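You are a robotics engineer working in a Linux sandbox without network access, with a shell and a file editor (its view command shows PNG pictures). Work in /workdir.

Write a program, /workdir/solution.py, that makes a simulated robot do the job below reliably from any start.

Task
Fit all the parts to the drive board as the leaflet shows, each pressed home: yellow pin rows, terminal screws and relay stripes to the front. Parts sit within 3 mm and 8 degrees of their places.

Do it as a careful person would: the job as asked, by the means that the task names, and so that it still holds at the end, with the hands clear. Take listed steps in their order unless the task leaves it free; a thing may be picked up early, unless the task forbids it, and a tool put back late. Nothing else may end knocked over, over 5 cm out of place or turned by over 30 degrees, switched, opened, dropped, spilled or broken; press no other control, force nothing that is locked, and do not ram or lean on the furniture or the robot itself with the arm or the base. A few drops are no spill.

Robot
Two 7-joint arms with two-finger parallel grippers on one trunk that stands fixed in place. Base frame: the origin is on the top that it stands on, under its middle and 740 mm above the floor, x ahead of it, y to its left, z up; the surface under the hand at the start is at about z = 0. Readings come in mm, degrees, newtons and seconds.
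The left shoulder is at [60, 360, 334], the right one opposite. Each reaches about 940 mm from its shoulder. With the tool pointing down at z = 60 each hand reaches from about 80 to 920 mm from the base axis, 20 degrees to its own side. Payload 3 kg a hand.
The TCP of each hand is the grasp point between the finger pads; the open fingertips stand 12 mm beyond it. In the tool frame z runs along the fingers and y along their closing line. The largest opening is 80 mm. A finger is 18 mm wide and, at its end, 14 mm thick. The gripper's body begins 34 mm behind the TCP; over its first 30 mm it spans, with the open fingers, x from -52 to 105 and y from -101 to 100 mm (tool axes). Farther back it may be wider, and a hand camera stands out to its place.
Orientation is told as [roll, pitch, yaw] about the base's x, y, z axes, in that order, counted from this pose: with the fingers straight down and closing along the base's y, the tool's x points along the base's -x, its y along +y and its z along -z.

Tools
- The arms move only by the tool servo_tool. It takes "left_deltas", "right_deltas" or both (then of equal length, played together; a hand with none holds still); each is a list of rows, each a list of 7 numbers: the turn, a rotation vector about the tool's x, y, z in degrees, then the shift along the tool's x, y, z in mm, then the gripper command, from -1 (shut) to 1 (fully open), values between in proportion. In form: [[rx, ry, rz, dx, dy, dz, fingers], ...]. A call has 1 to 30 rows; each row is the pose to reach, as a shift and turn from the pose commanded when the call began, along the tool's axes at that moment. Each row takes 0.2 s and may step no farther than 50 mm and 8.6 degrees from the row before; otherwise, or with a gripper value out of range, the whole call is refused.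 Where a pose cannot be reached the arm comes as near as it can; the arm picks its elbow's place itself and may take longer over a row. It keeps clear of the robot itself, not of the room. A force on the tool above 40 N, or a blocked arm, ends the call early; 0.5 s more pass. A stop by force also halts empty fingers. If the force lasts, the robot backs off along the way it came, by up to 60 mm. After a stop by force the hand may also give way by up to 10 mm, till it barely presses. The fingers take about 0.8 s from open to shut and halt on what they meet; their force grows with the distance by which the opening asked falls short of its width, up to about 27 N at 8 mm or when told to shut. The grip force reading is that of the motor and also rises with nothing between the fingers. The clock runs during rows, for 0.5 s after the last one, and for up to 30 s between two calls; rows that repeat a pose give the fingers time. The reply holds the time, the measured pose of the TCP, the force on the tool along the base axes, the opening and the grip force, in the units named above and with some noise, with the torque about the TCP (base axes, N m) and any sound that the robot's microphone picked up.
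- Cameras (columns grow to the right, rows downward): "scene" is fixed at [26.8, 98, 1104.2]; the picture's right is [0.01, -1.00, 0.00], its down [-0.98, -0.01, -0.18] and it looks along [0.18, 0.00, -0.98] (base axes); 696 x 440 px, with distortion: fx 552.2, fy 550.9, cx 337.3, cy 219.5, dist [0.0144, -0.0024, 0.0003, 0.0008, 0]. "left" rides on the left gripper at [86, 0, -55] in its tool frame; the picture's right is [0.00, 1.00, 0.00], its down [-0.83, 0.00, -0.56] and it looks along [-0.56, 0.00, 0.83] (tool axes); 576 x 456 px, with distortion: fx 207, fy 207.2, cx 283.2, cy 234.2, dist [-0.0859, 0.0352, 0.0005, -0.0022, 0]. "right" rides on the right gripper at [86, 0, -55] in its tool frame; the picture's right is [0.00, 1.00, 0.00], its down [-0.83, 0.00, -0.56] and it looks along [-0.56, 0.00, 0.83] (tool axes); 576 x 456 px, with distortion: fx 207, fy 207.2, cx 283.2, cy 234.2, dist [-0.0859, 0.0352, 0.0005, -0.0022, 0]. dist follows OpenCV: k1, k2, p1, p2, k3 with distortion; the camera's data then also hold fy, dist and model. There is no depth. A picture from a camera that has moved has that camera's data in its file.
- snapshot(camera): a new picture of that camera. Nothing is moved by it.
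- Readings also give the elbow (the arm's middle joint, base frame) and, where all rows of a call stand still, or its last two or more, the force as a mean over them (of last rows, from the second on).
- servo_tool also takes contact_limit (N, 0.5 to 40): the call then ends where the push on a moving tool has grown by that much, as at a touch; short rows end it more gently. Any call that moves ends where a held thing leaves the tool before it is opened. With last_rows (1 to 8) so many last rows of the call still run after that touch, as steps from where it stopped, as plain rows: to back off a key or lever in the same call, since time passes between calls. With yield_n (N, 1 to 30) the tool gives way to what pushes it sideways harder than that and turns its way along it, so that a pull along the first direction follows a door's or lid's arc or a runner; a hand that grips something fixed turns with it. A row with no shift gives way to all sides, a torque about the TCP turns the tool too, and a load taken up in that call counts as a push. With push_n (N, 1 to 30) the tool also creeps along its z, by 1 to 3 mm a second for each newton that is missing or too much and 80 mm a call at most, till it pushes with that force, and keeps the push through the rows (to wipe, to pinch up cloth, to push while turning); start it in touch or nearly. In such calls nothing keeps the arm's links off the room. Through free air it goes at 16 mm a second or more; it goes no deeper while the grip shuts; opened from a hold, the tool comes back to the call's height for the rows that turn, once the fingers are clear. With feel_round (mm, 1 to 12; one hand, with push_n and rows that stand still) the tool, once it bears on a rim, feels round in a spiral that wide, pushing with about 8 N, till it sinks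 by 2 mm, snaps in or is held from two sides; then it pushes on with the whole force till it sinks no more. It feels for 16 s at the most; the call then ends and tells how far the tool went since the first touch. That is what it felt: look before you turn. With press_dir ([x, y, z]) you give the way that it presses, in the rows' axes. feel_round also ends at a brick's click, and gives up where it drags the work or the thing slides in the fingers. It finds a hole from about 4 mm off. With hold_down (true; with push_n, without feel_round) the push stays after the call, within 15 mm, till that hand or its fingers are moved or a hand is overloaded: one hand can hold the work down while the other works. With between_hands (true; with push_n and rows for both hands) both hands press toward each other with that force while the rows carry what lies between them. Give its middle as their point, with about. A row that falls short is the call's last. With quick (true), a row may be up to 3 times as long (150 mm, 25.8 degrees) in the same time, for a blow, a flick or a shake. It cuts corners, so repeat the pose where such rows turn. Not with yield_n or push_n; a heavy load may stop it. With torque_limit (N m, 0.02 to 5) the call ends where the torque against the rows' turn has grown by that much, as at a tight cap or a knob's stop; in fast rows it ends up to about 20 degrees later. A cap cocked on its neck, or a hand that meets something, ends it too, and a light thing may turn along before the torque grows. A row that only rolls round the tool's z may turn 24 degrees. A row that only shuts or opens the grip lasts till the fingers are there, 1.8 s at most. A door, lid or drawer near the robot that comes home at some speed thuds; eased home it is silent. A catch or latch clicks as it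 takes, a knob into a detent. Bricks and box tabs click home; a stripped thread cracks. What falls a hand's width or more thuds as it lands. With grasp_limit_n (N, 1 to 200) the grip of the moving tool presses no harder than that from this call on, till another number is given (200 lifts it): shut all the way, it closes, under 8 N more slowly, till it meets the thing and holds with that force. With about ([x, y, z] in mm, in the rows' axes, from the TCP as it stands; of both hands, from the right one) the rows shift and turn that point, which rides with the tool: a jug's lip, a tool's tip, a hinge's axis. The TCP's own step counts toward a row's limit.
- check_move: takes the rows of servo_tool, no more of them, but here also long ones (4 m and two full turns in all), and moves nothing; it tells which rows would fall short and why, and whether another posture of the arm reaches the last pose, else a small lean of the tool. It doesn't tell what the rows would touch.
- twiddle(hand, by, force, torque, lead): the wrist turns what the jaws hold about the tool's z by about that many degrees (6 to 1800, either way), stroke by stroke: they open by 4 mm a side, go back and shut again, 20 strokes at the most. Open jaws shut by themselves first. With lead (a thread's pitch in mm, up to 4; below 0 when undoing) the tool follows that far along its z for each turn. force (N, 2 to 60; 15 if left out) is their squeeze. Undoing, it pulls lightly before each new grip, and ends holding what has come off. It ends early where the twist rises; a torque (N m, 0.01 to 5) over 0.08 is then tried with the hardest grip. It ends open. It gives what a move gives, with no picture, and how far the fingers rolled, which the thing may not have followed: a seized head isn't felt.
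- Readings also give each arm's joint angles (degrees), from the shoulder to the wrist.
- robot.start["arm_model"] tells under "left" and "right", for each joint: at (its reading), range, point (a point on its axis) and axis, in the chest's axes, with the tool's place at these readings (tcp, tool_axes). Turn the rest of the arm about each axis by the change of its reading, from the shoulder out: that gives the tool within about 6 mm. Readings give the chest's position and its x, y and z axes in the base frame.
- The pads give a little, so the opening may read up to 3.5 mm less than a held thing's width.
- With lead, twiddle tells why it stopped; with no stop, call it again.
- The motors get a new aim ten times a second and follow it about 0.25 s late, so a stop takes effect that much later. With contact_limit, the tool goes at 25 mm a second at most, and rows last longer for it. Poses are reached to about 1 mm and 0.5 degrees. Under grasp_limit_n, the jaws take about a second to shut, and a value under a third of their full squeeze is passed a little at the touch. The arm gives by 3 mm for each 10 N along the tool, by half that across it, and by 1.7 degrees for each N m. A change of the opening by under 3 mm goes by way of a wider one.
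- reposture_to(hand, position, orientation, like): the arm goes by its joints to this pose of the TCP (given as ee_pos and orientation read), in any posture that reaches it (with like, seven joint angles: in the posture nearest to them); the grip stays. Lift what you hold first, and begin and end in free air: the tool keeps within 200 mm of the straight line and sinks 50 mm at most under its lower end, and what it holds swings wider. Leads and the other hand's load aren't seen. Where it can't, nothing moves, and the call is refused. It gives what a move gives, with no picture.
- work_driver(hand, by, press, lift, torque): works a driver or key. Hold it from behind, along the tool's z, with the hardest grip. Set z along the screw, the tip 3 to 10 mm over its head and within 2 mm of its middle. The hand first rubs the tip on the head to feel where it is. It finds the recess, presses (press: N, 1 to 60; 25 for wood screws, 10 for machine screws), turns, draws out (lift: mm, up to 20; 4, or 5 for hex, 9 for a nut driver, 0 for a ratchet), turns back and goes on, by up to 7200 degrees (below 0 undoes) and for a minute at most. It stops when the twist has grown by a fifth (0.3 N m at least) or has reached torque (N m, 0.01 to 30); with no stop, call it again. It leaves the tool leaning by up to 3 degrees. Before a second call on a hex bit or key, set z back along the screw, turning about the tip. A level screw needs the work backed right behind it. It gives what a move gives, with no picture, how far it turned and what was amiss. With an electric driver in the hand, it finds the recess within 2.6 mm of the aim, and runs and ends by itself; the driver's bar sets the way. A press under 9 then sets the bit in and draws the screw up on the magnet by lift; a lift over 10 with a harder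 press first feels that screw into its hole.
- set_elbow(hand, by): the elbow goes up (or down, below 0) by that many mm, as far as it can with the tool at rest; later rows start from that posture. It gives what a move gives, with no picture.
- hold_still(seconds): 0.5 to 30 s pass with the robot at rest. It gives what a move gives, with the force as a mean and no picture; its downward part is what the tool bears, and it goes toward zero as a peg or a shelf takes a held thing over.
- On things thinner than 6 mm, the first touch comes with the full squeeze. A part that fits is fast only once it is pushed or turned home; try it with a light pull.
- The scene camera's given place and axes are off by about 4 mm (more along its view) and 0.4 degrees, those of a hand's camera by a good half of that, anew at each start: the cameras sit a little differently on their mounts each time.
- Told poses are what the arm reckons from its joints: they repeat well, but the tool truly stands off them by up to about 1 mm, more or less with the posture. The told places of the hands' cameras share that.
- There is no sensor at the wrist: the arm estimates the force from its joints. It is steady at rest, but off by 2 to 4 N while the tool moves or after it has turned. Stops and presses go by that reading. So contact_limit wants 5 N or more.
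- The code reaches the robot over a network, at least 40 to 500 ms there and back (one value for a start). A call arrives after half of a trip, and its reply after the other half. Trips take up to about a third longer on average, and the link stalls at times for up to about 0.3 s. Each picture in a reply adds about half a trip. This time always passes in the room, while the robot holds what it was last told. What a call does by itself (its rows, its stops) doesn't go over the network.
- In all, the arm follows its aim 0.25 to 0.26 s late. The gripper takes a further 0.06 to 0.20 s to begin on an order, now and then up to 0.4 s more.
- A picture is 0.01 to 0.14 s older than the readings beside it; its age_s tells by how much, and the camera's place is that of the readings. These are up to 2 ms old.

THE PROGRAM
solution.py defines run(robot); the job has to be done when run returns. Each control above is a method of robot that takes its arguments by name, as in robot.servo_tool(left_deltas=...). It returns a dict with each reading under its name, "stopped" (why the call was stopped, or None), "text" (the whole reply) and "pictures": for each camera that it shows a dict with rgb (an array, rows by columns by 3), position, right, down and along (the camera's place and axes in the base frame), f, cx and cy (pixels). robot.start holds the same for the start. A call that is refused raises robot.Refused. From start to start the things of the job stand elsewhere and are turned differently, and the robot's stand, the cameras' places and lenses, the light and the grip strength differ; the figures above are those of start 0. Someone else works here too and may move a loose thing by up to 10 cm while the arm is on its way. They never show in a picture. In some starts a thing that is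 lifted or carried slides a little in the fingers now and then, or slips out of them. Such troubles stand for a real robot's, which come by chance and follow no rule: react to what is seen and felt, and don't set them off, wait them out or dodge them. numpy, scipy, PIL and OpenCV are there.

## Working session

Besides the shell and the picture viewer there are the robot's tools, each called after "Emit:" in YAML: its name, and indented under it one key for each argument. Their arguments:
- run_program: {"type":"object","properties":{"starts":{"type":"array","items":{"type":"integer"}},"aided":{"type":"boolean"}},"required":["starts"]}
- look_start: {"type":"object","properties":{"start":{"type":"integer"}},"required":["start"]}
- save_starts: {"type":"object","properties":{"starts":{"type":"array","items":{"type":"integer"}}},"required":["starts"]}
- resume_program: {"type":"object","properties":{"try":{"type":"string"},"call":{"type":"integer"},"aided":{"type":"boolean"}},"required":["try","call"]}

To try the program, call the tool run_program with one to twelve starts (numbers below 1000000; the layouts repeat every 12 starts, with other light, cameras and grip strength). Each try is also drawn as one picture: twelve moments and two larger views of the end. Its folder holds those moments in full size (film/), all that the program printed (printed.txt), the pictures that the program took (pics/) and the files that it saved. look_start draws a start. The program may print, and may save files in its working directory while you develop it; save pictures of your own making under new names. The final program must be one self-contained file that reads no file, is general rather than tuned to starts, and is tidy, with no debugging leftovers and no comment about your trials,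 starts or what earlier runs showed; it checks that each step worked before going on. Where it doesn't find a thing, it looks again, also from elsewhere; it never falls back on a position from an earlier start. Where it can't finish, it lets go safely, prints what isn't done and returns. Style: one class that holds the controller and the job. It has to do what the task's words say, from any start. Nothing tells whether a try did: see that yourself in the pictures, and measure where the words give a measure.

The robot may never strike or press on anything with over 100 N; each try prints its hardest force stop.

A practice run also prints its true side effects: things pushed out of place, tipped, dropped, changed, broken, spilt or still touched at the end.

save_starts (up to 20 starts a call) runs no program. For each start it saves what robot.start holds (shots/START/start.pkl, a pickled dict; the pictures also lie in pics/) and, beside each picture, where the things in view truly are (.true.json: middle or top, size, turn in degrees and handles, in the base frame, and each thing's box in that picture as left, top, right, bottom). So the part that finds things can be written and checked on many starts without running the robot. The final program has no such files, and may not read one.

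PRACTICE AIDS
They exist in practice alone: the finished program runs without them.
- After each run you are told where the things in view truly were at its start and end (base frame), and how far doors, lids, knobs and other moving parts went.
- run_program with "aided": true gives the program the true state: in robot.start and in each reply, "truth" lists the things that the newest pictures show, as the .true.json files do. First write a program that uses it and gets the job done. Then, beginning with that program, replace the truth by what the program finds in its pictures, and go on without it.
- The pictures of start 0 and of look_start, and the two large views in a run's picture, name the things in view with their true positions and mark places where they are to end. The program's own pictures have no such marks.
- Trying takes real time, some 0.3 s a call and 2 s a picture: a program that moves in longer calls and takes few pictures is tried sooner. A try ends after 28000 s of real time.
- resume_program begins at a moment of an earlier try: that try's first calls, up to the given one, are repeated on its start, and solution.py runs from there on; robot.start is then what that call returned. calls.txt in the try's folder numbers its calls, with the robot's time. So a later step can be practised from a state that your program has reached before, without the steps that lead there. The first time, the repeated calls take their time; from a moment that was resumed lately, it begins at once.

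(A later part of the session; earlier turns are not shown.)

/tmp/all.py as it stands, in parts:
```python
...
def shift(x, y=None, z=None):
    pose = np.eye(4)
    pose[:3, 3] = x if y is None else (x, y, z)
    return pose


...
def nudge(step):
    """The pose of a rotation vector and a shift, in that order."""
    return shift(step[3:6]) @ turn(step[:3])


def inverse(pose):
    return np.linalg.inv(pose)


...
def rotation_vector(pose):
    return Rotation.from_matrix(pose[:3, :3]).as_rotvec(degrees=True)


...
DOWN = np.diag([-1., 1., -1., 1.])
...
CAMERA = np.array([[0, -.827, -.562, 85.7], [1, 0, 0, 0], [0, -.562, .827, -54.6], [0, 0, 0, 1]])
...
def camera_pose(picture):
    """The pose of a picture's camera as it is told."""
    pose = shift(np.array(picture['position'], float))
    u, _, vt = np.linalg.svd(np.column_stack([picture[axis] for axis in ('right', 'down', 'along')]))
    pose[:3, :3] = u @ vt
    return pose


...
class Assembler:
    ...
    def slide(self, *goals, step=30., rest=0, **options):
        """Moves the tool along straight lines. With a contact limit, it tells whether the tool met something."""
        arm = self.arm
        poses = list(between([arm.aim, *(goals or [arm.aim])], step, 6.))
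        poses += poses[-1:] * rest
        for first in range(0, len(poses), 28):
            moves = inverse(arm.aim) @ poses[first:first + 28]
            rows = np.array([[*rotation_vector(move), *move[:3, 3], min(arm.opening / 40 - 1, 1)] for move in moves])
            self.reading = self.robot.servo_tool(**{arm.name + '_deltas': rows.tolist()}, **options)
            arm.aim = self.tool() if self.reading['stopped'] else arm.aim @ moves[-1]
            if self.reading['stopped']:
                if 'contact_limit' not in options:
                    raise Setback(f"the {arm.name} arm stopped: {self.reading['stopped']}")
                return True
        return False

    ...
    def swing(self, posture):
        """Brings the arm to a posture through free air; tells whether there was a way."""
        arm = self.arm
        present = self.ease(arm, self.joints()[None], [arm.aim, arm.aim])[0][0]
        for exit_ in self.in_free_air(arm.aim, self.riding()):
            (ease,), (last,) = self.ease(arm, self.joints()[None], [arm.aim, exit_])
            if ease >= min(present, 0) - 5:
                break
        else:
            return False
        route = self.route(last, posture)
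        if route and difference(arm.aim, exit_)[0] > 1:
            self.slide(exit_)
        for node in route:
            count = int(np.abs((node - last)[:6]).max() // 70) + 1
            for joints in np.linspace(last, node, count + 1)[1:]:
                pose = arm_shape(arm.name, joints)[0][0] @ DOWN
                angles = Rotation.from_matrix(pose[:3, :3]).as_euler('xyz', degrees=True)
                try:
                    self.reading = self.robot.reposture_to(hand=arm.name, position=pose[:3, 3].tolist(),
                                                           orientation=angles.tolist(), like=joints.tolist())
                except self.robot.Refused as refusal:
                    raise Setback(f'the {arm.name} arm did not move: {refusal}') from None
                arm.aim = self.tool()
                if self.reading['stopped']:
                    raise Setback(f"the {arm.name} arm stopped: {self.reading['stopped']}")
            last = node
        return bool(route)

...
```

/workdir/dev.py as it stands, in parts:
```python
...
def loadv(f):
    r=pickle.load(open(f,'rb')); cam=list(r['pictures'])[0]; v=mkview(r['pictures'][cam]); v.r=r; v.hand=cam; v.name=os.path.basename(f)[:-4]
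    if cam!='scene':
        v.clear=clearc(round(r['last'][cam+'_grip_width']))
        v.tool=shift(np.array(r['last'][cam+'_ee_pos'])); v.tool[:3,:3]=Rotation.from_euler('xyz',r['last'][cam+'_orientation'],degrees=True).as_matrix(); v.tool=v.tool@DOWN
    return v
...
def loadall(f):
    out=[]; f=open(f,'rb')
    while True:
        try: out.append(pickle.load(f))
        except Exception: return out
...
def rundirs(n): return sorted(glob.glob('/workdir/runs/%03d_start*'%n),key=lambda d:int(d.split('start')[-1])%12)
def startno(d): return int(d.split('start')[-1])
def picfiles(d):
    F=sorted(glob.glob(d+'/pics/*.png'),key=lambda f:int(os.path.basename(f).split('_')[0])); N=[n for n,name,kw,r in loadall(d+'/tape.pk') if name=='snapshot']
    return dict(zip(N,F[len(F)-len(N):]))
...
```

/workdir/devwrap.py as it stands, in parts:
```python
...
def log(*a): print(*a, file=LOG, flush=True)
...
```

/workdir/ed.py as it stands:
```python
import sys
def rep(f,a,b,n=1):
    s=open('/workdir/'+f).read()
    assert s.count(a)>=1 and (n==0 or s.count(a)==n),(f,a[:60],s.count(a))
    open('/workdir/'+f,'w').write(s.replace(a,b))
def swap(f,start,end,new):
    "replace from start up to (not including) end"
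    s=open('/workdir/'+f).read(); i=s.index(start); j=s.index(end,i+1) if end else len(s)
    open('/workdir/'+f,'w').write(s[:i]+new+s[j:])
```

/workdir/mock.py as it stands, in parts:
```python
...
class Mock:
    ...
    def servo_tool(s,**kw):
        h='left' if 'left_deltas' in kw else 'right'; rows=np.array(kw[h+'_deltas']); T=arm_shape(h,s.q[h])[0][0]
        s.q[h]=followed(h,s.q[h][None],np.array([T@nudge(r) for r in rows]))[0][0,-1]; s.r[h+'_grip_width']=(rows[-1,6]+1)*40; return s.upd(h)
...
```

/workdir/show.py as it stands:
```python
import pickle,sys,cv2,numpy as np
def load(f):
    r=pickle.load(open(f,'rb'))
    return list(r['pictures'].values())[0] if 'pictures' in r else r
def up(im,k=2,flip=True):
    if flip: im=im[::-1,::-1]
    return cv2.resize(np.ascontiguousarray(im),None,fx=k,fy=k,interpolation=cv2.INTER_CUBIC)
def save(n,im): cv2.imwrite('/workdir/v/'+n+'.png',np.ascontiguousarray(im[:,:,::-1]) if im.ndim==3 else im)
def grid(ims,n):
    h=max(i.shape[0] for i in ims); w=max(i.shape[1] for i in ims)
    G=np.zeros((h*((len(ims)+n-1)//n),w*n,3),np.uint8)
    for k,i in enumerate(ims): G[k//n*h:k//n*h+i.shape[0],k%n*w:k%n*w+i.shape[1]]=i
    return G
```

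Emit:
run_program:
  starts: [72,73,74,75,76,77,78,79,80,81,82,83]
  aided: true

```text
start 72: the program ran to its end; ended at 537 s after 293 calls; force stops 0; side effects: none; picture: runs/015_start72/film.png
truly, at the start (base frame, mm): blue processor module middle [225.0, 228.0, 20.0], turned -19.0 degrees; purple gyro module middle [417.0, 501.0, 5.0], turned 83.0 degrees; red driver module middle [445.0, 360.0, 11.0], turned 20.0 degrees; green terminal plug middle [214.0, 157.0, 6.0], turned 84.0 degrees; red driver module middle [442.0, 452.0, 11.0], turned -9.0 degrees; green terminal plug middle [256.0, -167.0, 10.0], turned -68.0 degrees; red driver module middle [418.0, 19.0, 11.0], turned 131.0 degrees; green terminal plug middle [149.0, 106.0, 10.0], turned 160.0 degrees; orange terminal plug middle [185.0, -167.0, 10.0], turned 58.0 degrees; black relay middle [428.0, -66.0, 23.0], turned -90.0 degrees; black relay middle [426.0, -244.0, 18.0], turned -82.0 degrees; red blade fuse middle [290.0, -275.0, 2.0], turned 140.0 degrees; blue blade fuse middle [475.0, -54.0, 2.0], turned -94.0 degrees; yellow blade fuse middle [417.0, 45.0, 2.0], turned 43.0 degrees; leaflet middle [584.0, 209.0, 133.0], turned -87.0 degrees; leaflet middle [554.0, -495.0, 133.0], turned -90.0 degrees
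truly, at the end (base frame, mm): blue processor module middle [225.0, 228.0, 20.0], turned -19.0 degrees; purple gyro module middle [417.0, 501.0, 5.0], turned 83.0 degrees; white radio module middle [194.0, 424.0, 6.0], turned -70.0 degrees; green terminal plug middle [214.0, 157.0, 6.0], turned 84.0 degrees; red driver module middle [442.0, 452.0, 11.0], turned -9.0 degrees; green terminal plug middle [256.0, -167.0, 10.0], turned -68.0 degrees; red driver module middle [418.0, 19.0, 11.0], turned 131.0 degrees; green terminal plug middle [149.0, 106.0, 10.0], turned 160.0 degrees; orange terminal plug middle [185.0, -167.0, 10.0], turned 58.0 degrees; black relay middle [428.0, -66.0, 23.0], turned -90.0 degrees; black relay middle [426.0, -244.0, 18.0], turned -82.0 degrees; red blade fuse middle [290.0, -275.0, 2.0], turned 140.0 degrees; blue blade fuse middle [475.0, -54.0, 2.0], turned -94.0 degrees; yellow blade fuse middle [417.0, 45.0, 2.0], turned 43.0 degrees; slotted pad middle [372.0, -118.0, 8.0], turned -90.0 degrees; leaflet middle [584.0, 209.0, 133.0], turned -87.0 degrees

start 73: the program ran to its end; ended at 543 s after 302 calls; force stops 0; side effects: none; picture: runs/015_start73/film.png
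truly, at the start (base frame, mm): blue processor module middle [431.0, 295.0, 7.0], turned -100.0 degrees; purple gyro module middle [352.0, 391.0, 19.0], turned 164.0 degrees; white radio module middle [416.0, 85.0, 9.0], turned -12.0 degrees; red driver module middle [455.0, 416.0, 11.0], turned 18.0 degrees; green terminal plug middle [138.0, 27.0, 10.0], turned -34.0 degrees; red driver module middle [398.0, 517.0, 11.0], turned -117.0 degrees; green terminal plug middle [397.0, -133.0, 10.0], turned 74.0 degrees; red driver module middle [454.0, 485.0, 11.0], turned 167.0 degrees; green terminal plug middle [281.0, -264.0, 10.0], turned -93.0 degrees; orange terminal plug middle [264.0, -222.0, 10.0], turned 16.0 degrees; black relay middle [390.0, 7.0, 24.0], turned -13.0 degrees; black relay middle [323.0, -108.0, 23.0], turned 86.0 degrees; red blade fuse middle [141.0, 94.0, 2.0], turned 47.0 degrees; blue blade fuse middle [408.0, -96.0, 2.0], turned 79.0 degrees; yellow blade fuse middle [434.0, 183.0, 2.0], turned -115.0 degrees; leaflet middle [587.0, 79.0, 133.0], turned -95.0 degrees
truly, at the end (base frame, mm): blue processor module middle [431.0, 295.0, 7.0], turned -100.0 degrees; purple gyro module middle [352.0, 391.0, 19.0], turned 164.0 degrees; white radio module middle [416.0, 85.0, 9.0], turned -12.0 degrees; red driver module middle [455.0, 416.0, 11.0], turned 18.0 degrees; red driver module middle [398.0, 517.0, 11.0], turned -117.0 degrees; green terminal plug middle [397.0, -133.0, 10.0], turned 74.0 degrees; red driver module middle [454.0, 485.0, 11.0], turned 167.0 degrees; green terminal plug middle [281.0, -264.0, 10.0], turned -93.0 degrees; orange terminal plug middle [264.0, -222.0, 10.0], turned 16.0 degrees; black relay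 middle [373.0, -25.0, 8.0], turned 73.0 degrees; black relay middle [323.0, -108.0, 23.0], turned 86.0 degrees; red blade fuse middle [141.0, 94.0, 2.0], turned 47.0 degrees; blue blade fuse middle [408.0, -96.0, 2.0], turned 79.0 degrees; yellow blade fuse middle [434.0, 183.0, 2.0], turned -115.0 degrees; module pad middle [283.0, 387.0, 7.0], turned -95.0 degrees; slotted pad middle [267.0, -104.0, 8.0], turned -94.0 degrees

start 74: the program ran to its end; ended at 653 s after 311 calls; force stops 0; side effects: none; picture: runs/015_start74/film.png
truly, at the start (base frame, mm): blue processor module middle [398.0, 294.0, 10.0], turned -22.0 degrees; purple gyro module middle [246.0, 453.0, 19.0], turned 159.0 degrees; white radio module middle [193.0, 300.0, 6.0], turned 138.0 degrees; red driver module middle [440.0, 379.0, 8.0], turned 133.0 degrees; green terminal plug middle [478.0, -123.0, 10.0], turned 10.0 degrees; red driver module middle [421.0, 474.0, 11.0], turned -36.0 degrees; green terminal plug middle [221.0, -270.0, 10.0], turned -49.0 degrees; red driver module middle [336.0, 522.0, 11.0], turned 9.0 degrees; green terminal plug middle [83.0, -65.0, 10.0], turned 7.0 degrees; orange terminal plug middle [449.0, 62.0, 10.0], turned -92.0 degrees; black relay middle [398.0, -25.0, 12.0], turned 1.0 degrees; black relay middle [382.0, -132.0, 23.0], turned 89.0 degrees; red blade fuse middle [461.0, 21.0, 2.0], turned -50.0 degrees; blue blade fuse middle [412.0, 191.0, 6.0], turned 10.0 degrees; yellow blade fuse middle [287.0, -14.0, 2.0], turned 40.0 degrees; leaflet middle [605.0, 187.0, 133.0], turned -86.0 degrees
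truly, at the end (base frame, mm): blue processor module middle [398.0, 294.0, 10.0], turned -22.0 degrees; purple gyro module middle [246.0, 453.0, 19.0], turned 159.0 degrees; white radio module middle [193.0, 300.0, 6.0], turned 138.0 degrees; red driver module middle [440.0, 379.0, 8.0], turned 133.0 degrees; green terminal plug middle [478.0, -123.0, 10.0], turned 10.0 degrees; red driver module middle [421.0, 474.0, 11.0], turned -36.0 degrees; green terminal plug middle [221.0, -270.0, 10.0], turned -49.0 degrees; red driver module middle [336.0, 522.0, 11.0], turned 9.0 degrees; green terminal plug middle [83.0, -65.0, 10.0], turned 7.0 degrees; orange terminal plug middle [449.0, 62.0, 10.0], turned -92.0 degrees; black relay middle [398.0, -25.0, 12.0], turned 1.0 degrees; black relay middle [382.0, -132.0, 23.0], turned 89.0 degrees; red blade fuse middle [461.0, 21.0, 2.0], turned -50.0 degrees; blue blade fuse middle [412.0, 191.0, 6.0], turned 10.0 degrees; yellow blade fuse middle [287.0, -14.0, 2.0], turned 40.0 degrees; slotted pad middle [326.0, -131.0, 8.0], turned -91.0 degrees

start 75: the program ran to its end; ended at 587 s after 315 calls; force stops 0; side effects: none; picture: runs/015_start75/film.png
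truly, at the start (base frame, mm): blue processor module middle [336.0, 431.0, 12.0], turned 99.0 degrees; purple gyro module middle [314.0, 333.0, 5.0], turned 55.0 degrees; white radio module middle [286.0, 344.0, 6.0], turned 164.0 degrees; red driver module middle [392.0, 302.0, 11.0], turned -144.0 degrees; green terminal plug middle [188.0, -162.0, 10.0], turned 76.0 degrees; red driver module middle [189.0, 214.0, 11.0], turned -177.0 degrees; green terminal plug middle [143.0, -47.0, 10.0], turned 70.0 degrees; red driver module middle [423.0, 204.0, 11.0], turned 33.0 degrees; green terminal plug middle [449.0, -92.0, 10.0], turned -146.0 degrees; orange terminal plug middle [506.0, -193.0, 10.0], turned 99.0 degrees; black relay middle [392.0, 13.0, 24.0], turned -32.0 degrees; black relay middle [376.0, -122.0, 23.0], turned 90.0 degrees; red blade fuse middle [319.0, -31.0, 2.0], turned -157.0 degrees; blue blade fuse middle [452.0, -135.0, 2.0], turned -20.0 degrees; yellow blade fuse middle [140.0, 57.0, 2.0], turned 169.0 degrees; leaflet middle [605.0, 88.0, 133.0], turned -98.0 degrees
truly, at the end (base frame, mm): blue processor module middle [336.0, 431.0, 12.0], turned 99.0 degrees; purple gyro module middle [334.0, 310.0, 5.0], turned 54.0 degrees; white radio module middle [286.0, 344.0, 6.0], turned 164.0 degrees; red driver module middle [392.0, 302.0, 11.0], turned -144.0 degrees; green terminal plug middle [188.0, -162.0, 10.0], turned 76.0 degrees; red driver module middle [189.0, 214.0, 11.0], turned -177.0 degrees; green terminal plug middle [143.0, -47.0, 10.0], turned 70.0 degrees; red driver module middle [423.0, 204.0, 11.0], turned 33.0 degrees; green terminal plug middle [449.0, -92.0, 10.0], turned -146.0 degrees; orange terminal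 plug middle [506.0, -193.0, 10.0], turned 99.0 degrees; black relay middle [391.0, 9.0, 24.0], turned -31.0 degrees; black relay middle [376.0, -122.0, 23.0], turned 90.0 degrees; red blade fuse middle [319.0, -31.0, 2.0], turned -157.0 degrees; blue blade fuse middle [452.0, -135.0, 2.0], turned -20.0 degrees; yellow blade fuse middle [140.0, 57.0, 2.0], turned 169.0 degrees; slotted pad middle [320.0, -122.0, 8.0], turned -90.0 degrees

start 76: the program ran to its end; ended at 766 s after 379 calls; force stops 0; side effects: none; picture: runs/015_start76/film.png
truly, at the start (base frame, mm): blue processor module middle [189.0, 699.0, 21.0], turned 167.0 degrees; purple gyro module middle [127.0, 614.0, 5.0], turned -168.0 degrees; white radio module middle [385.0, 678.0, 6.0], turned -174.0 degrees; red driver module middle [378.0, 545.0, 11.0], turned 135.0 degrees; green terminal plug middle [271.0, -31.0, 10.0], turned 5.0 degrees; red driver module middle [150.0, 448.0, 11.0], turned -93.0 degrees; green terminal plug middle [403.0, 409.0, 10.0], turned 36.0 degrees; red driver module middle [125.0, 544.0, 11.0], turned 39.0 degrees; green terminal plug middle [479.0, 195.0, 10.0], turned 144.0 degrees; orange terminal plug middle [415.0, 259.0, 10.0], turned 45.0 degrees; black relay middle [291.0, 221.0, 12.0], turned -169.0 degrees; black relay middle [311.0, 119.0, 23.0], turned 93.0 degrees; red blade fuse middle [160.0, 161.0, 2.0], turned 9.0 degrees; blue blade fuse middle [36.0, 98.0, 2.0], turned -45.0 degrees; yellow blade fuse middle [406.0, 314.0, 2.0], turned -134.0 degrees; leaflet middle [504.0, -245.0, 133.0], turned -90.0 degrees
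truly, at the end (base frame, mm): white radio module middle [385.0, 678.0, 6.0], turned -174.0 degrees; red driver module middle [378.0, 545.0, 11.0], turned 135.0 degrees; green terminal plug middle [271.0, -31.0, 10.0], turned 5.0 degrees; green terminal plug middle [479.0, 195.0, 10.0], turned 144.0 degrees; black relay middle [291.0, 221.0, 12.0], turned -169.0 degrees; black relay middle [311.0, 119.0, 23.0], turned 93.0 degrees; red blade fuse middle [160.0, 161.0, 2.0], turned 9.0 degrees; blue blade fuse middle [36.0, 98.0, 2.0], turned -45.0 degrees; slotted pad middle [255.0, 116.0, 8.0], turned -87.0 degrees; cell stand middle [240.0, -105.0, 10.0], turned -90.0 degrees; green cell middle [206.0, -231.0, 42.0], turned 10.0 degrees; battery case middle [220.0, -245.0, 51.0], turned -90.0 degrees; blue contact lid middle [220.0, -245.0, 77.0], turned -90.0 degrees; black clamp knob middle [220.0, -245.0, 92.0], turned -90.0 degrees

start 77: the program ran to its end; ended at 619 s after 317 calls; force stops 0; side effects: none; picture: runs/015_start77/film.png
truly, at the start (base frame, mm): blue processor module middle [350.0, 458.0, 21.0], turned -14.0 degrees; purple gyro module middle [133.0, 468.0, 5.0], turned 77.0 degrees; white radio module middle [198.0, 277.0, 6.0], turned -31.0 degrees; red driver module middle [419.0, 597.0, 11.0], turned -91.0 degrees; red driver module middle [447.0, 417.0, 11.0], turned -25.0 degrees; green terminal plug middle [252.0, 99.0, 16.0], turned -120.0 degrees; red driver module middle [452.0, 519.0, 11.0], turned -8.0 degrees; green terminal plug middle [408.0, -112.0, 10.0], turned 140.0 degrees; orange terminal plug middle [440.0, 20.0, 10.0], turned 14.0 degrees; black relay middle [342.0, 102.0, 24.0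], turned -101.0 degrees; black relay middle [336.0, -47.0, 23.0], turned 86.0 degrees; red blade fuse middle [402.0, 30.0, 2.0], turned 133.0 degrees; blue blade fuse middle [446.0, -48.0, 2.0], turned 97.0 degrees; yellow blade fuse middle [154.0, 83.0, 2.0], turned 134.0 degrees; leaflet middle [586.0, 161.0, 133.0], turned -92.0 degrees; module pad middle [320.0, 502.0, 7.0], turned -90.0 degrees
truly, at the end (base frame, mm): blue processor module middle [350.0, 458.0, 21.0], turned -14.0 degrees; white radio module middle [198.0, 277.0, 6.0], turned -31.0 degrees; red driver module middle [419.0, 597.0, 11.0], turned -91.0 degrees; green terminal plug middle [185.0, -171.0, 10.0], turned 23.0 degrees; red driver module middle [447.0, 417.0, 11.0], turned -25.0 degrees; green terminal plug middle [252.0, 99.0, 16.0], turned -120.0 degrees; red driver module middle [452.0, 519.0, 11.0], turned -8.0 degrees; green terminal plug middle [408.0, -112.0, 10.0], turned 140.0 degrees; orange terminal plug middle [440.0, 20.0, 10.0], turned 14.0 degrees; black relay middle [342.0, 102.0, 24.0], turned -101.0 degrees; black relay middle [336.0, -47.0, 23.0], turned 86.0 degrees; red blade fuse middle [402.0, 30.0, 2.0], turned 133.0 degrees; blue blade fuse middle [446.0, -48.0, 2.0], turned 97.0 degrees; yellow blade fuse middle [154.0, 83.0, 2.0], turned 134.0 degrees; slotted pad middle [280.0, -43.0, 8.0], turned -94.0 degrees; new cell middle [290.0, -255.0, 37.0], turned 60.0 degrees

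start 78: the program ran to its end; ended at 678 s after 321 calls; force stops 0; side effects: none; picture: runs/015_start78/film.png
truly, at the start (base frame, mm): blue processor module middle [444.0, 633.0, 7.0], turned -4.0 degrees; purple gyro module middle [305.0, 584.0, 19.0], turned 21.0 degrees; white radio module middle [209.0, 608.0, 6.0], turned -63.0 degrees; red driver module middle [205.0, 564.0, 11.0], turned 68.0 degrees; green terminal plug middle [401.0, 217.0, 16.0], turned -173.0 degrees; red driver module middle [242.0, 737.0, 4.0], turned -180.0 degrees; green terminal plug middle [460.0, 247.0, 10.0], turned -111.0 degrees; red driver module middle [395.0, 468.0, 17.0], turned -99.0 degrees; orange terminal plug middle [418.0, 182.0, 10.0], turned 74.0 degrees; black relay middle [346.0, 94.0, 23.0], turned -91.0 degrees; black relay middle [346.0, 42.0, 23.0], turned 89.0 degrees; red blade fuse middle [383.0, 115.0, 2.0], turned 81.0 degrees; blue blade fuse middle [456.0, 148.0, 2.0], turned -160.0 degrees; yellow blade fuse middle [411.0, 336.0, 6.0], turned 171.0 degrees; leaflet middle [620.0, 291.0, 133.0], turned -95.0 degrees; module pad middle [320.0, 602.0, 7.0], turned -90.0 degrees
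truly, at the end (base frame, mm): blue processor module middle [444.0, 633.0, 7.0], turned -4.0 degrees; purple gyro module middle [305.0, 584.0, 19.0], turned 21.0 degrees; white radio module middle [209.0, 608.0, 6.0], turned -63.0 degrees; red driver module middle [205.0, 564.0, 11.0], turned 68.0 degrees; green terminal plug middle [401.0, 217.0, 16.0], turned -173.0 degrees; red driver module middle [242.0, 737.0, 4.0], turned -180.0 degrees; green terminal plug middle [460.0, 247.0, 10.0], turned -111.0 degrees; red driver module middle [395.0, 468.0, 17.0], turned -99.0 degrees; green terminal plug middle [87.0, 225.0, 10.0], turned 123.0 degrees; orange terminal plug middle [418.0, 182.0, 10.0], turned 74.0 degrees; black relay middle [346.0, 94.0, 23.0], turned -91.0 degrees; black relay middle [346.0, 42.0, 23.0], turned 89.0 degrees; red blade fuse middle [383.0, 115.0, 2.0], turned 81.0 degrees; blue blade fuse middle [456.0, 148.0, 2.0], turned -160.0 degrees; yellow blade fuse middle [411.0, 336.0, 6.0], turned 171.0 degrees; slotted pad middle [290.0, 43.0, 8.0], turned -91.0 degrees

start 79: the program ran to its end; ended at 591 s after 318 calls; force stops 0; side effects: none; picture: runs/015_start79/film.png
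truly, at the start (base frame, mm): blue processor module middle [84.0, 582.0, 7.0], turned 104.0 degrees; purple gyro module middle [410.0, 472.0, 5.0], turned 142.0 degrees; red driver module middle [366.0, 526.0, 11.0], turned 97.0 degrees; green terminal plug middle [449.0, -75.0, 10.0], turned 166.0 degrees; red driver module middle [297.0, 498.0, 25.0], turned -137.0 degrees; green terminal plug middle [149.0, 256.0, 10.0], turned -135.0 degrees; red driver module middle [229.0, 593.0, 25.0], turned -38.0 degrees; green terminal plug middle [228.0, -104.0, 10.0], turned -116.0 degrees; orange terminal plug middle [379.0, 324.0, 10.0], turned -49.0 degrees; black relay middle [353.0, 91.0, 23.0], turned -92.0 degrees; black relay middle [351.0, 39.0, 23.0], turned 88.0 degrees; red blade fuse middle [42.0, 218.0, 2.0], turned 44.0 degrees; blue blade fuse middle [198.0, 148.0, 8.0], turned 151.0 degrees; yellow blade fuse middle [128.0, -65.0, 2.0], turned 31.0 degrees; leaflet middle [520.0, 198.0, 133.0], turned -93.0 degrees; module pad middle [274.0, 540.0, 7.0], turned -88.0 degrees
truly, at the end (base frame, mm): blue processor module middle [84.0, 582.0, 7.0], turned 104.0 degrees; purple gyro module middle [410.0, 472.0, 5.0], turned 142.0 degrees; white radio module middle [134.0, 640.0, 6.0], turned -92.0 degrees; red driver module middle [366.0, 526.0, 11.0], turned 97.0 degrees; green terminal plug middle [449.0, -75.0, 10.0], turned 166.0 degrees; red driver module middle [297.0, 498.0, 25.0], turned -137.0 degrees; green terminal plug middle [149.0, 256.0, 10.0], turned -135.0 degrees; red driver module middle [229.0, 593.0, 25.0], turned -38.0 degrees; green terminal plug middle [228.0, -104.0, 10.0], turned -116.0 degrees; orange terminal plug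 middle [379.0, 324.0, 10.0], turned -49.0 degrees; black relay middle [353.0, 91.0, 23.0], turned -92.0 degrees; black relay middle [351.0, 39.0, 23.0], turned 88.0 degrees; red blade fuse middle [42.0, 218.0, 2.0], turned 44.0 degrees; blue blade fuse middle [198.0, 148.0, 8.0], turned 151.0 degrees; yellow blade fuse middle [128.0, -65.0, 2.0], turned 31.0 degrees; slotted pad middle [295.0, 40.0, 8.0], turned -92.0 degrees

start 80: the program ran to its end; ended at 579 s after 323 calls; force stops 0; side effects: none; picture: runs/015_start80/film.png
truly, at the start (base frame, mm): blue processor module middle [146.0, 647.0, 7.0], turned 129.0 degrees; purple gyro module middle [197.0, 419.0, 5.0], turned -83.0 degrees; white radio module middle [228.0, 575.0, 6.0], turned -16.0 degrees; red driver module middle [382.0, 742.0, -2.0], turned -180.0 degrees; green terminal plug middle [358.0, -43.0, 10.0], turned 130.0 degrees; red driver module middle [205.0, 515.0, 11.0], turned 106.0 degrees; green terminal plug middle [457.0, 113.0, 10.0], turned 156.0 degrees; red driver module middle [297.0, 564.0, 25.0], turned -117.0 degrees; green terminal plug middle [171.0, 10.0, 10.0], turned 81.0 degrees; orange terminal plug middle [454.0, 43.0, 10.0], turned 52.0 degrees; black relay middle [358.0, 202.0, 24.0], turned 97.0 degrees; black relay middle [376.0, 78.0, 23.0], turned 90.0 degrees; red blade fuse middle [178.0, 179.0, 2.0], turned -4.0 degrees; blue blade fuse middle [438.0, 275.0, 2.0], turned 120.0 degrees; yellow blade fuse middle [133.0, -41.0, 2.0], turned 50.0 degrees; leaflet middle [608.0, 351.0, 133.0], turned -94.0 degrees
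truly, at the end (base frame, mm): blue processor module middle [146.0, 647.0, 7.0], turned 129.0 degrees; purple gyro module middle [197.0, 419.0, 5.0], turned -83.0 degrees; white radio module middle [228.0, 575.0, 6.0], turned -16.0 degrees; red driver module middle [382.0, 742.0, -2.0], turned -180.0 degrees; green terminal plug middle [358.0, -43.0, 10.0], turned 130.0 degrees; red driver module middle [205.0, 515.0, 11.0], turned 106.0 degrees; green terminal plug middle [457.0, 113.0, 10.0], turned 156.0 degrees; red driver module middle [382.0, 579.0, 25.0], turned -143.0 degrees; green terminal plug middle [171.0, 10.0, 10.0], turned 81.0 degrees; orange terminal plug middle [454.0, 43.0, 10.0], turned 52.0 degrees; black relay middle [358.0, 202.0, 24.0], turned 97.0 degrees; black relay middle [376.0, 78.0, 23.0], turned 90.0 degrees; red blade fuse middle [178.0, 179.0, 2.0], turned -4.0 degrees; blue blade fuse middle [438.0, 275.0, 2.0], turned 120.0 degrees; yellow blade fuse middle [133.0, -41.0, 2.0], turned 50.0 degrees; module pad middle [375.0, 621.0, 7.0], turned -92.0 degrees

start 81: the program ran to its end; ended at 531 s after 301 calls; force stops 0; side effects: none; picture: runs/015_start81/film.png
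truly, at the start (base frame, mm): blue processor module middle [456.0, 445.0, 7.0], turned -126.0 degrees; purple gyro module middle [260.0, 606.0, 5.0], turned -158.0 degrees; white radio module middle [554.0, 458.0, 6.0], turned 116.0 degrees; red driver module middle [334.0, 397.0, 11.0], turned -79.0 degrees; green terminal plug middle [468.0, -58.0, 10.0], turned 24.0 degrees; red driver module middle [394.0, 635.0, 7.0], turned 85.0 degrees; green terminal plug middle [249.0, 87.0, 10.0], turned 110.0 degrees; red driver module middle [248.0, 398.0, 11.0], turned -89.0 degrees; green terminal plug middle [479.0, 141.0, 10.0], turned 87.0 degrees; orange terminal plug middle [310.0, 87.0, 10.0], turned 168.0 degrees; black relay middle [376.0, 30.0, 23.0], turned -90.0 degrees; black relay middle [413.0, -146.0, 18.0], turned -91.0 degrees; red blade fuse middle [214.0, 187.0, 2.0], turned -84.0 degrees; blue blade fuse middle [108.0, 19.0, 2.0], turned 176.0 degrees; yellow blade fuse middle [178.0, 205.0, 2.0], turned -150.0 degrees; leaflet middle [630.0, 179.0, 133.0], turned -92.0 degrees
truly, at the end (base frame, mm): blue processor module middle [451.0, 380.0, 7.0], turned -126.0 degrees; purple gyro module middle [260.0, 606.0, 5.0], turned -158.0 degrees; white radio module middle [554.0, 458.0, 6.0], turned 116.0 degrees; red driver module middle [334.0, 397.0, 11.0], turned -79.0 degrees; green terminal plug middle [468.0, -58.0, 10.0], turned 24.0 degrees; green terminal plug middle [249.0, 87.0, 10.0], turned 110.0 degrees; red driver module middle [248.0, 398.0, 11.0], turned -89.0 degrees; green terminal plug middle [479.0, 141.0, 10.0], turned 87.0 degrees; orange terminal plug middle [310.0, 87.0, 10.0], turned 168.0 degrees; black relay middle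 [376.0, 30.0, 23.0], turned -90.0 degrees; black relay middle [413.0, -146.0, 18.0], turned -91.0 degrees; red blade fuse middle [214.0, 187.0, 2.0], turned -84.0 degrees; blue blade fuse middle [108.0, 19.0, 2.0], turned 176.0 degrees; yellow blade fuse middle [178.0, 205.0, 2.0], turned -150.0 degrees; module pad middle [320.0, 502.0, 7.0], turned -90.0 degrees

start 82: the program ran to its end; ended at 770 s after 332 calls; force stops 0; side effects: none; picture: runs/015_start82/film.png
truly, at the start (base frame, mm): blue processor module middle [454.0, 364.0, 7.0], turned -80.0 degrees; purple gyro module middle [429.0, 437.0, 5.0], turned 172.0 degrees; white radio module middle [150.0, 225.0, 6.0], turned -70.0 degrees; red driver module middle [455.0, 558.0, 11.0], turned -147.0 degrees; green terminal plug middle [337.0, -144.0, 10.0], turned -109.0 degrees; red driver module middle [440.0, 246.0, 11.0], turned 151.0 degrees; green terminal plug middle [270.0, 106.0, 16.0], turned -105.0 degrees; red driver module middle [360.0, 602.0, 7.0], turned 15.0 degrees; green terminal plug middle [429.0, -174.0, 10.0], turned -6.0 degrees; orange terminal plug middle [177.0, -172.0, 10.0], turned -140.0 degrees; black relay middle [444.0, 169.0, 18.0], turned -41.0 degrees; black relay middle [376.0, -22.0, 23.0], turned 90.0 degrees; red blade fuse middle [458.0, 3.0, 2.0], turned 173.0 degrees; blue blade fuse middle [376.0, -144.0, 2.0], turned -25.0 degrees; yellow blade fuse middle [118.0, 95.0, 2.0], turned -20.0 degrees; leaflet middle [612.0, 271.0, 133.0], turned -88.0 degrees
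truly, at the end (base frame, mm): blue processor module middle [454.0, 364.0, 7.0], turned -80.0 degrees; purple gyro module middle [429.0, 437.0, 5.0], turned 172.0 degrees; white radio module middle [150.0, 225.0, 6.0], turned -70.0 degrees; red driver module middle [455.0, 558.0, 11.0], turned -147.0 degrees; green terminal plug middle [337.0, -144.0, 10.0], turned -109.0 degrees; red driver module middle [467.0, 293.0, 11.0], turned 154.0 degrees; green terminal plug middle [270.0, 106.0, 16.0], turned -105.0 degrees; red driver module middle [360.0, 602.0, 7.0], turned 15.0 degrees; green terminal plug middle [429.0, -174.0, 10.0], turned -6.0 degrees; orange terminal plug middle [177.0, -172.0, 10.0], turned -140.0 degrees; black relay middle [444.0, 169.0, 18.0], turned -41.0 degrees; black relay middle [376.0, -22.0, 23.0], turned 90.0 degrees; red blade fuse middle [458.0, 3.0, 2.0], turned 173.0 degrees; blue blade fuse middle [376.0, -144.0, 2.0], turned -25.0 degrees; yellow blade fuse middle [118.0, 95.0, 2.0], turned -20.0 degrees; module pad middle [303.0, 492.0, 7.0], turned -86.0 degrees

start 83: the program ran to its end; ended at 731 s after 365 calls; force stops 0; side effects: none; picture: runs/015_start83/film.png
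truly, at the start (base frame, mm): blue processor module middle [180.0, 213.0, 7.0], turned -29.0 degrees; red driver module middle [305.0, 393.0, 11.0], turned 30.0 degrees; green terminal plug middle [434.0, 214.0, 10.0], turned -173.0 degrees; red driver module middle [442.0, 586.0, 11.0], turned 0.0 degrees; green terminal plug middle [157.0, -34.0, 10.0], turned -125.0 degrees; red driver module middle [328.0, 611.0, 11.0], turned -1.0 degrees; green terminal plug middle [205.0, -67.0, 10.0], turned -9.0 degrees; orange terminal plug middle [171.0, -96.0, 10.0], turned 84.0 degrees; black relay middle [381.0, 110.0, 24.0], turned -56.0 degrees; black relay middle [376.0, -22.0, 23.0], turned 90.0 degrees; red blade fuse middle [455.0, 12.0, 2.0], turned 78.0 degrees; blue blade fuse middle [454.0, 171.0, 2.0], turned 55.0 degrees; yellow blade fuse middle [201.0, -148.0, 2.0], turned 162.0 degrees; leaflet middle [617.0, 288.0, 133.0], turned -93.0 degrees; module pad middle [320.0, 502.0, 7.0], turned -90.0 degrees; slotted pad middle [320.0, -22.0, 8.0], turned -90.0 degrees
truly, at the end (base frame, mm): blue processor module middle [180.0, 213.0, 7.0], turned -29.0 degrees; purple gyro module middle [139.0, 478.0, 5.0], turned 131.0 degrees; white radio module middle [145.0, 521.0, 6.0], turned -163.0 degrees; red driver module middle [305.0, 393.0, 11.0], turned 30.0 degrees; red driver module middle [442.0, 586.0, 11.0], turned 0.0 degrees; green terminal plug middle [157.0, -34.0, 10.0], turned -125.0 degrees; red driver module middle [328.0, 611.0, 11.0], turned -1.0 degrees; green terminal plug middle [205.0, -67.0, 10.0], turned -9.0 degrees; orange terminal plug middle [171.0, -96.0, 10.0], turned 84.0 degrees; black relay middle [381.0, 110.0, 24.0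], turned -56.0 degrees; black relay middle [376.0, -22.0, 23.0], turned 90.0 degrees; red blade fuse middle [455.0, 12.0, 2.0], turned 78.0 degrees; yellow blade fuse middle [201.0, -148.0, 2.0], turned 162.0 degrees; module pad middle [320.0, 502.0, 7.0], turned -90.0 degrees; slotted pad middle [320.0, -22.0, 8.0], turned -90.0 degrees; leaflet middle [617.0, 288.0, 133.0], turned -93.0 degrees
```

```bash
cd /workdir
cat > a.py <<'E'
from dev import *
for d in rundirs(15):
    s=open(d+'/log.txt').read()
    print(startno(d),'setb',s.count('SETBACK'),'ref',s.count('REFUSED'),'short',s.count('out of reach'),'repos',s.count('repos'),[l for l in s.split('\n') if '#' in l][-1].split(' t ')[-1],set(l[8:60] for l in s.split('\n') if l.startswith('SETB')))
for s,name,c in ((73,'black relay',(385,0)),(75,'black relay',(392,13)),(75,'purple gyro module',(320,320)),(79,'white radio module',(150,650)),(81,'blue processor module',(450,420))):
    last=None;pos=None
    for n,nm,kw,r in loadall(f'runs/015_start{s}/tape.pk'):
        if not isinstance(r,dict): continue
        if 'time' in r: pos=(r['time'],r['left_ee_pos'],r['right_ee_pos'])
        for t in r.get('truth') or []:
            if t['name']==name and np.hypot(t['centre'][0]-c[0],t['centre'][1]-c[1])<60 and t['centre']!=last:
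                last=t['centre']; print(s,n,name,t['centre'],t['yaw'],t['tilt'],pos)
E
python3 a.py | cut -c1-230
```

```text
72 setb 26 ref 0 short 0 repos 59 537.1 647 92  {'no camera can get a view', 'the left arm finds no way to its parking place', 'the left arm finds no way there', 'the right arm finds no way there'}
73 setb 31 ref 0 short 0 repos 68 542.7 662 97  {'no camera can get a view', 'the left arm fell short', 'the right arm finds no way there', 'the left arm finds no way there'}
74 setb 14 ref 0 short 0 repos 73 652.0 710 105  {'no camera can get a view', 'the left arm finds no way there', 'the right arm fell short', 'the right arm finds no way there'}
75 setb 5 ref 0 short 0 repos 74 586.2 665 86  {'no camera can get a view', 'the left arm fell short', 'the right arm fell short'}
76 setb 4 ref 0 short 0 repos 122 764.9 797 107  {'no camera can get a view', 'the left arm finds no way to its parking place', 'the right arm fell short'}
77 setb 6 ref 0 short 0 repos 79 619.1 715 108  {'no camera can get a view', 'the left arm finds no way there', 'the right arm fell short'}
78 setb 4 ref 0 short 0 repos 81 677.2 698 85  {'no camera can get a view', 'the left arm finds no way there'}
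79 setb 39 ref 0 short 0 repos 90 591.2 729 113  {'no camera can get a view', 'the left arm finds no way there', 'the right arm fell short'}
80 setb 5 ref 0 short 0 repos 86 578.3 687 102  {'no camera can get a view', 'the left arm fell short', 'the right arm finds no way there'}
81 setb 8 ref 0 short 0 repos 64 530.5 642 89  {'no camera can get a view', 'the left arm finds no way there', 'the right arm fell short'}
82 setb 3 ref 0 short 0 repos 87 768.9 791 97  {'no camera can get a view', 'the left arm finds no way there'}
83 setb 6 ref 0 short 0 repos 116 730.3 771 98  {'no camera can get a view', 'the left arm fell short', 'the right arm fell short', 'the left arm finds no way there'}
73 0 black relay [390.0, 7.0, 24.0] -13.0 0 (0.0, [512.2, 392.5, 247.8], [660.1, -96.2, 253.0])
73 47 black relay [387.0, -23.0, 15.0] 7.0 89 (88.3, [395.2, 22.9, 53.0], [478.7, -359.9, 662.3])
73 48 black relay [373.0, -26.0, 13.0] -6.0 95 (88.3, [395.2, 22.9, 53.0], [478.7, -359.9, 662.3])
73 49 black relay [373.0, -25.0, 8.0] 73.0 90 (90.0, [331.9, 56.7, 62.6], [478.6, -359.9, 662.3])
75 0 black relay [392.0, 13.0, 24.0] -32.0 0 (0.0, [451.6, 422.2, 356.1], [591.5, -39.5, 283.3])
75 49 black relay [388.0, 4.0, 25.0] -31.0 19 (100.3, [399.0, 18.8, 52.9], [478.4, -360.3, 662.7])
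75 51 black relay [391.0, 9.0, 24.0] -31.0 0 (102.2, [335.5, 52.4, 63.0], [478.4, -360.3, 662.6])
75 0 purple gyro module [314.0, 333.0, 5.0] 55.0 180 (0.0, [451.6, 422.2, 356.1], [591.5, -39.5, 283.3])
75 114 purple gyro module [318.0, 329.0, 5.0] 54.0 180 (238.2, [332.1, 295.9, 69.0], [478.6, -359.7, 663.2])
75 115 purple gyro module [334.0, 310.0, 5.0] 54.0 180 (238.2, [332.1, 295.9, 69.0], [478.6, -359.7, 663.2])
79 3 white radio module [185.0, 658.0, 6.0] -87.0 0 (5.1, [478.0, 360.1, 662.9], [553.5, 82.4, 307.1])
79 176 white radio module [143.0, 643.0, 6.0] -90.0 0 (341.1, [249.8, 629.7, 46.5], [479.1, -359.3, 662.5])
79 177 white radio module [134.0, 640.0, 6.0] -92.0 0 (341.1, [249.8, 629.7, 46.5], [479.1, -359.3, 662.5])
81 0 blue processor module [456.0, 445.0, 7.0] -126.0 0 (0.0, [459.0, 490.6, 311.0], [479.3, 73.7, 265.4])
81 133 blue processor module [451.0, 381.0, 7.0] -126.0 0 (243.5, [419.0, 401.6, 35.5], [478.7, -360.1, 662.7])
81 134 blue processor module [451.0, 380.0, 7.0] -126.0 0 (243.5, [419.0, 401.6, 35.5], [478.7, -360.1, 662.7])
```

```bash
cd /workdir && grep -h -B1 -A1 "fell short" runs/015*/log.txt | cut -c1-190 | head -40; grep -B3 -A3 "parking" runs/015_start7[26]/log.txt | cut -c20-170 | head -40; grep -n -E "no camera|PART" runs/015_start79/log.txt | cut -c1-100
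```

```text
  #103 servo l 28 [343.0, -257.0, 144.1] [-6.0, 21.9, -4.3] [38, 43, 29, 90, 3, 58, 56] dq 1.0 F [-3.2, 4.4, 2.3] w 0.0 23.6  t 191.5 222 30 
SETBACK the left arm fell short
  #104 servo l 11 [309.3, -320.0, 158.1] [-5.7, 12.3, -66.4] [49, 56, 32, 63, -20, 79, 12] dq 1.0 F [0.1, 3.2, 1.8] w 0.0 23.1  t 194.2 223 30 
--
  #204 servo r 6 [331.0, 435.3, 43.9] [-23.2, -7.0, 155.3] [54, 73, 28, 58, -35, 32, -70] dq 0.0 F [1.2, -3.1, -0.6] w 0.0 30.6  t 454.4 543 78 
SETBACK the right arm fell short
  #205 servo r 2 [307.7, 411.5, 88.7] [-23.4, -6.9, 155.2] [51, 61, 28, 75, -36, 28, -64] dq 0.0 F [1.9, -3.0, -2.2] w 0.0 30.4  t 456.0 545 79 
--
  #122 servo r 5 [365.8, 369.0, 48.4] [18.6, -9.4, 18.2] [52, 60, 19, 78, -19, 25, 55] dq 1.0 F [-0.1, 0.2, 2.3] w 0.0 34.4  t 257.7 299 42 
SETBACK the right arm fell short
  #123 servo r 8 [313.8, 368.0, 36.7] [12.1, -20.3, 66.3] [43, 63, 32, 83, -33, 23, 15] dq 1.0 F [-3.6, 0.8, 1.8] w 0.0 34.4  t 260.1 300 42 
--
  #200 servo l 2 [203.4, -212.3, 30.3] [-19.3, -1.6, -85.9] [46, 42, 27, 114, 2, 32, -21] dq 0.0 F [0.1, 3.0, -1.6] w 0.0 35.3  t 402.3 478 63 
SETBACK the left arm fell short
  #201 servo l 4 [150.2, -206.3, 46.6] [-4.9, -12.9, -103.3] [54, 34, 23, 127, -9, 12, -22] dq 0.0 F [0.2, 1.0, -0.6] w 0.0 34.7  t 403.8 479 63 
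--
  #94 servo r 6 [300.9, 411.0, 58.0] [8.0, 15.8, -4.8] [58, 75, 25, 44, -7, 61, 74] dq 2.0 F [1.3, -2.2, -3.0] w 0.0 31.5  t 201.1 191 21 
SETBACK the right arm fell short
  #95 servo r 8 [300.1, 443.8, 76.1] [19.8, -5.3, 34.5] [57, 72, 28, 51, -17, 45, 38] dq 1.0 F [-1.0, -1.0, -2.4] w 0.0 31.4  t 203.8 193 21 
--
  #68 servo r 3 [327.7, 316.4, 78.6] [17.0, 1.3, 33.1] [45, 51, 26, 90, -7, 36, 33] dq 0.0 F [0.5, 0.0, 1.3] w 0.0 15.9  t 137.6 137 17 
SETBACK the right arm fell short
  #69 servo r 3 [333.8, 301.7, 78.7] [5.5, -5.0, 35.4] [53, 47, 16, 92, -16, 37, 40] dq 0.0 F [-0.3, 1.9, 1.3] w 0.0 16.2  t 139.1 138 17 
--
  #72 servo r 4 [290.7, 348.1, 75.2] [12.6, -8.2, 42.9] [50, 52, 24, 88, -20, 32, 36] dq 1.0 F [-0.8, -0.1, -0.6] w 0.0 15.5  t 146.0 147 17 
SETBACK the right arm fell short
  #73 servo r 6 [291.7, 331.6, 81.9] [17.1, -5.8, 11.3] [57, 46, 15, 97, -14, 22, 66] dq 1.0 F [-0.4, -0.1, -1.4] w 0.0 14.8  t 147.8 149 17 
--
  #100 servo l 22 [396.5, 222.2, 153.8] [-8.0, 16.7, -128.0] [24, -8, 4, 158, -28, 39, -76] dq 1.0 F [2.0, 0.1, 0.3] w 0.0 17.4  t 185.3 199 26 
SETBACK the left arm fell short
  #101 servo l 3 [410.3, 227.0, 161.8] [1.3, 9.5, -112.7] [22, -11, 0, 161, -19, 30, -74] dq 0.0 F [3.2, 0.9, 0.1] w 0.0 17.1  t 186.6 200 26 
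--
  #68 servo r 3 [326.7, 324.2, 81.0] [14.4, -12.6, 68.3] [45, 50, 25, 91, -6, 31, -5] dq 1.0 F [0.2, 1.1, 1.4] w 0.0 26.1  t 126.4 133 15 
SETBACK the right arm fell short
  #69 servo r 1 [327.5, 323.3, 105.2] [14.3, -13.0, 68.1] [45, 48, 26, 92, -6, 32, -4] dq 1.0 F [2.2, 0.1, -1.9] w 0.0 25.7  t 127.3 134 15 
--
  #107 servo l 27 [172.2, -159.8, 150.4] [-9.2, 19.7, -5.8] [29, 19, 45, 132, 15, 34, 55] dq 2.0 F [0.7, 1.7, 1.1] w 0.0 16.1  t 223.9 238 26 
SETBACK the left arm fell short
  #108 servo l 2 [180.4, -164.0, 157.3] [-0.3, 17.4, -10.1] [34, 21, 40, 124, 3, 47, 61] dq 0.0 F [1.4, 0.6, 1.5] w 0.0 15.6  t 225.2 239 26 
--
g.txt-  #102 servo l 6 [408.2, 354.9, 147.5] [0.9, 20.9, -126.7] [-13, -14, 13, 169, -50, 17, -80] dq 1.0 F [5.4, 0.7, -1.0] w 0.0 16.9  t 190.4 214 27
g.txt-board [320.  140.3  21.5] [  0.    0.  -90.1] [('[-0.   0.  -0.2] [ 0. -0. -0.]', '[ 0.  -0.5  2.3] [-0.2 -0.1  0.1]', array([-1. , -0.8, -0.8]))
g.txt-PART {'name': 'red driver module', 'centre': [445.0, 360.0, 11.0], 'size': [21.0, 15.0, 22.0], 'yaw': 20.0, 'tilt': 0, 'foot_top_z': [0.0, 22.0]}
g.txt:SETBACK the left arm finds no way to its parking place
g.txt:SETBACK the left arm finds no way to its parking place
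g.txt:SETBACK the left arm finds no way to its parking place
g.txt:SETBACK the left arm finds no way to its parking place
g.txt-SETBACK the left arm finds no way there
g.txt:SETBACK the left arm finds no way to its parking place
g.txt:SETBACK the left arm finds no way to its parking place
g.txt-  #104 servo l 23 [366.1, 323.0, 60.8] [-13.5, -15.4, 135.3] [17, 5, -9, 164, -52, 25, -168] dq 1.0 F [2.2, -0.2, -2.8] w 0.0 16.4  t 207.0 272 3
g.txt-  #106 servo l 3 [365.3, 389.9, 50.5] [-13.3, -15.3, 135.3] [10, 8, -16, 163, -66, 20, -168] dq 1.0 F [2.3, 0.8, -1.1] w 0.0 16.4  t 209.0 277 39
g.txt-  #108 servo l 3 [328.2, 389.4, 102.9] [-13.5, -15.2, 135.3] [11, -12, -16, 174, -56, 29, -180] dq 0.0 F [1.4, -0.2, 0.1] w 0.0 16.3  t 211.7 285

g.txt-  #259 repos l 0 [389.4, 623.1, 84.7] [-5.8, -32.4, 4.8] [-100, 29, 35, 153, -70, -17, 3] dq 1.0 F [2.3, -2.7, 1.9] w 0.0 32.7  t 531.9 579 72 
g.txt-  #260 servo l 2 [423.8, 660.2, 59.2] [-6.4, -32.5, 5.6] [-98, 39, 35, 142, -70, -11, 3] dq 1.0 F [0.0, -0.3, 1.9] w 0.0 33.5  t 533.1 580 72 
g.txt-PART {'name': 'green terminal plug', 'centre': [403.0, 409.0, 10.0], 'size': [15.0, 12.0, 20.0], 'yaw': 36.0, 'tilt': 0, 'foot_top_z': [0.0, 20.0
g.txt:SETBACK the left arm finds no way to its parking place
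g.txt-  #262 servo l 2 [388.3, 624.3, 84.9] [-6.3, -32.5, 5.7] [-100, 29, 34, 153, -70, -17, 4] dq 1.0 F [0.1, -1.7, 0.4] w 0.0 33.5  t 538.0 587 75 
g.txt-  #263 repos l 0 [351.8, 616.5, 135.5] [22.0, -4.6, -17.4] [-65, -2, 13, 159, -86, 3, 16] dq 4.0 F [0.0, -0.3, -0.6] w 0.0 33.7  t 540.2 589 75 
g.txt-  #264 repos l 0 [384.1, 590.3, 281.4] [50.5, -7.5, -25.4] [-21, -33, -18, 166, -103, 24, 30] dq 1.0 F [0.1, 0.2, 0.0] w 0.0 33.2  t 542.3 590 75
75:SETBACK no camera can get a view
76:SETBACK no camera can get a view
92:SETBACK no camera can get a view
94:PART {'name': 'red driver module', 'centre': [297.0, 498.0, 25.0], 'size': [21.0, 15.0, 22.0], 'y
105:PART {'name': 'red driver module', 'centre': [366.0, 526.0, 11.0], 'size': [21.0, 15.0, 22.0], '
125:PART {'name': 'red driver module', 'centre': [229.0, 593.0, 25.0], 'size': [21.0, 15.0, 22.0], '
138:PART {'name': 'white radio module', 'centre': [185.0, 658.0, 6.0], 'size': [30.0, 20.0, 13.0], '
146:PART {'name': 'blue processor module', 'centre': [84.0, 582.0, 7.0], 'size': [46.0, 25.0, 13.0],
159:SETBACK no camera can get a view
168:SETBACK no camera can get a view
177:SETBACK no camera can get a view
178:PART {'name': 'purple gyro module', 'centre': [410.0, 472.0, 5.0], 'size': [21.0, 18.0, 10.0], '
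193:PART {'name': 'orange terminal plug', 'centre': [379.0, 324.0, 10.0], 'size': [10.0, 12.0, 20.0]
204:PART {'name': 'green terminal plug', 'centre': [149.0, 256.0, 10.0], 'size': [15.0, 12.0, 20.0],
214:PART {'name': 'blue blade fuse', 'centre': [198.0, 148.0, 8.0], 'size': [19.0, 5.0, 19.0], 'yaw'
219:PART {'name': 'red blade fuse', 'centre': [42.0, 218.0, 2.0], 'size': [19.0, 5.0, 19.0], 'yaw': 
233:PART {'name': 'yellow blade fuse', 'centre': [128.0, -65.0, 2.0], 'size': [19.0, 5.0, 19.0], 'ya
246:PART {'name': 'green terminal plug', 'centre': [228.0, -105.0, 10.0], 'size': [15.0, 12.0, 20.0]
255:PART {'name': 'black relay', 'centre': [351.0, 39.0, 23.0], 'size': [16.0, 23.0, 35.0], 'yaw': 8
262:PART {'name': 'black relay', 'centre': [353.0, 90.0, 23.0], 'size': [16.0, 23.0, 35.0], 'yaw': -
269:PART {'name': 'green terminal plug', 'centre': [449.0, -76.0, 10.0], 'size': [15.0, 12.0, 20.0],
270:SETBACK no camera can get a view
271:SETBACK no camera can get a view
```

```bash
cd /workdir && cat >> dev.py <<'E'
def toolof(r,h):
    T=shift(np.array(r[h+'_ee_pos'])); T[:3,:3]=Rotation.from_euler('xyz',r[h+'_orientation'],degrees=True).as_matrix(); return T@DOWN
E
cat > a.py <<'E'
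from dev import *
for d in rundirs(15)[1:2]:
    tape=loadall(d+'/tape.pk'); aim={}; 
    for n,nm,kw,r in tape:
        if n<60 or n>125: continue
        if nm=='reposture_to': h=kw['hand']; aim[h]=toolof(r,h); print(n,'repos',(aim[h][:3,3]-kw['position']).round(1),np.subtract(r[h+'_orientation'],kw['orientation']).round(2))
        if nm=='servo_tool':
            h='left' if 'left_deltas' in kw else 'right'
            if h not in aim: continue
            aim[h]=aim[h]@nudge(np.array(kw[h+'_deltas'][-1])); T=toolof(r,h)
            print(n,h[0],len(kw[h+'_deltas']),'len %.0f'%np.linalg.norm(kw[h+'_deltas'][-1][3:6]),(T[:3,3]-aim[h][:3,3]).round(1),rotation_vector(T@inverse(aim[h])).round(2),end=' ')
        if nm=='snapshot' and aim:
            C=camera_pose(r['pictures'][h])@inverse(CAMERA); print('snap',(C[:3,3]-T[:3,3]).round(1))
E
python3 a.py | cut -c1-150
```

```text
76 repos [ 0.5 -0.3  0.3] [-0.06  0.17  0.17]Traceback (most recent call last):
  File "/workdir/a.py", line 13, in <module>
    C=camera_pose(r['pictures'][h])@inverse(CAMERA); print('snap',(C[:3,3]-T[:3,3]).round(1))
                                                                           ^
NameError: name 'T' is not defined. Did you mean: 'TR'?
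```

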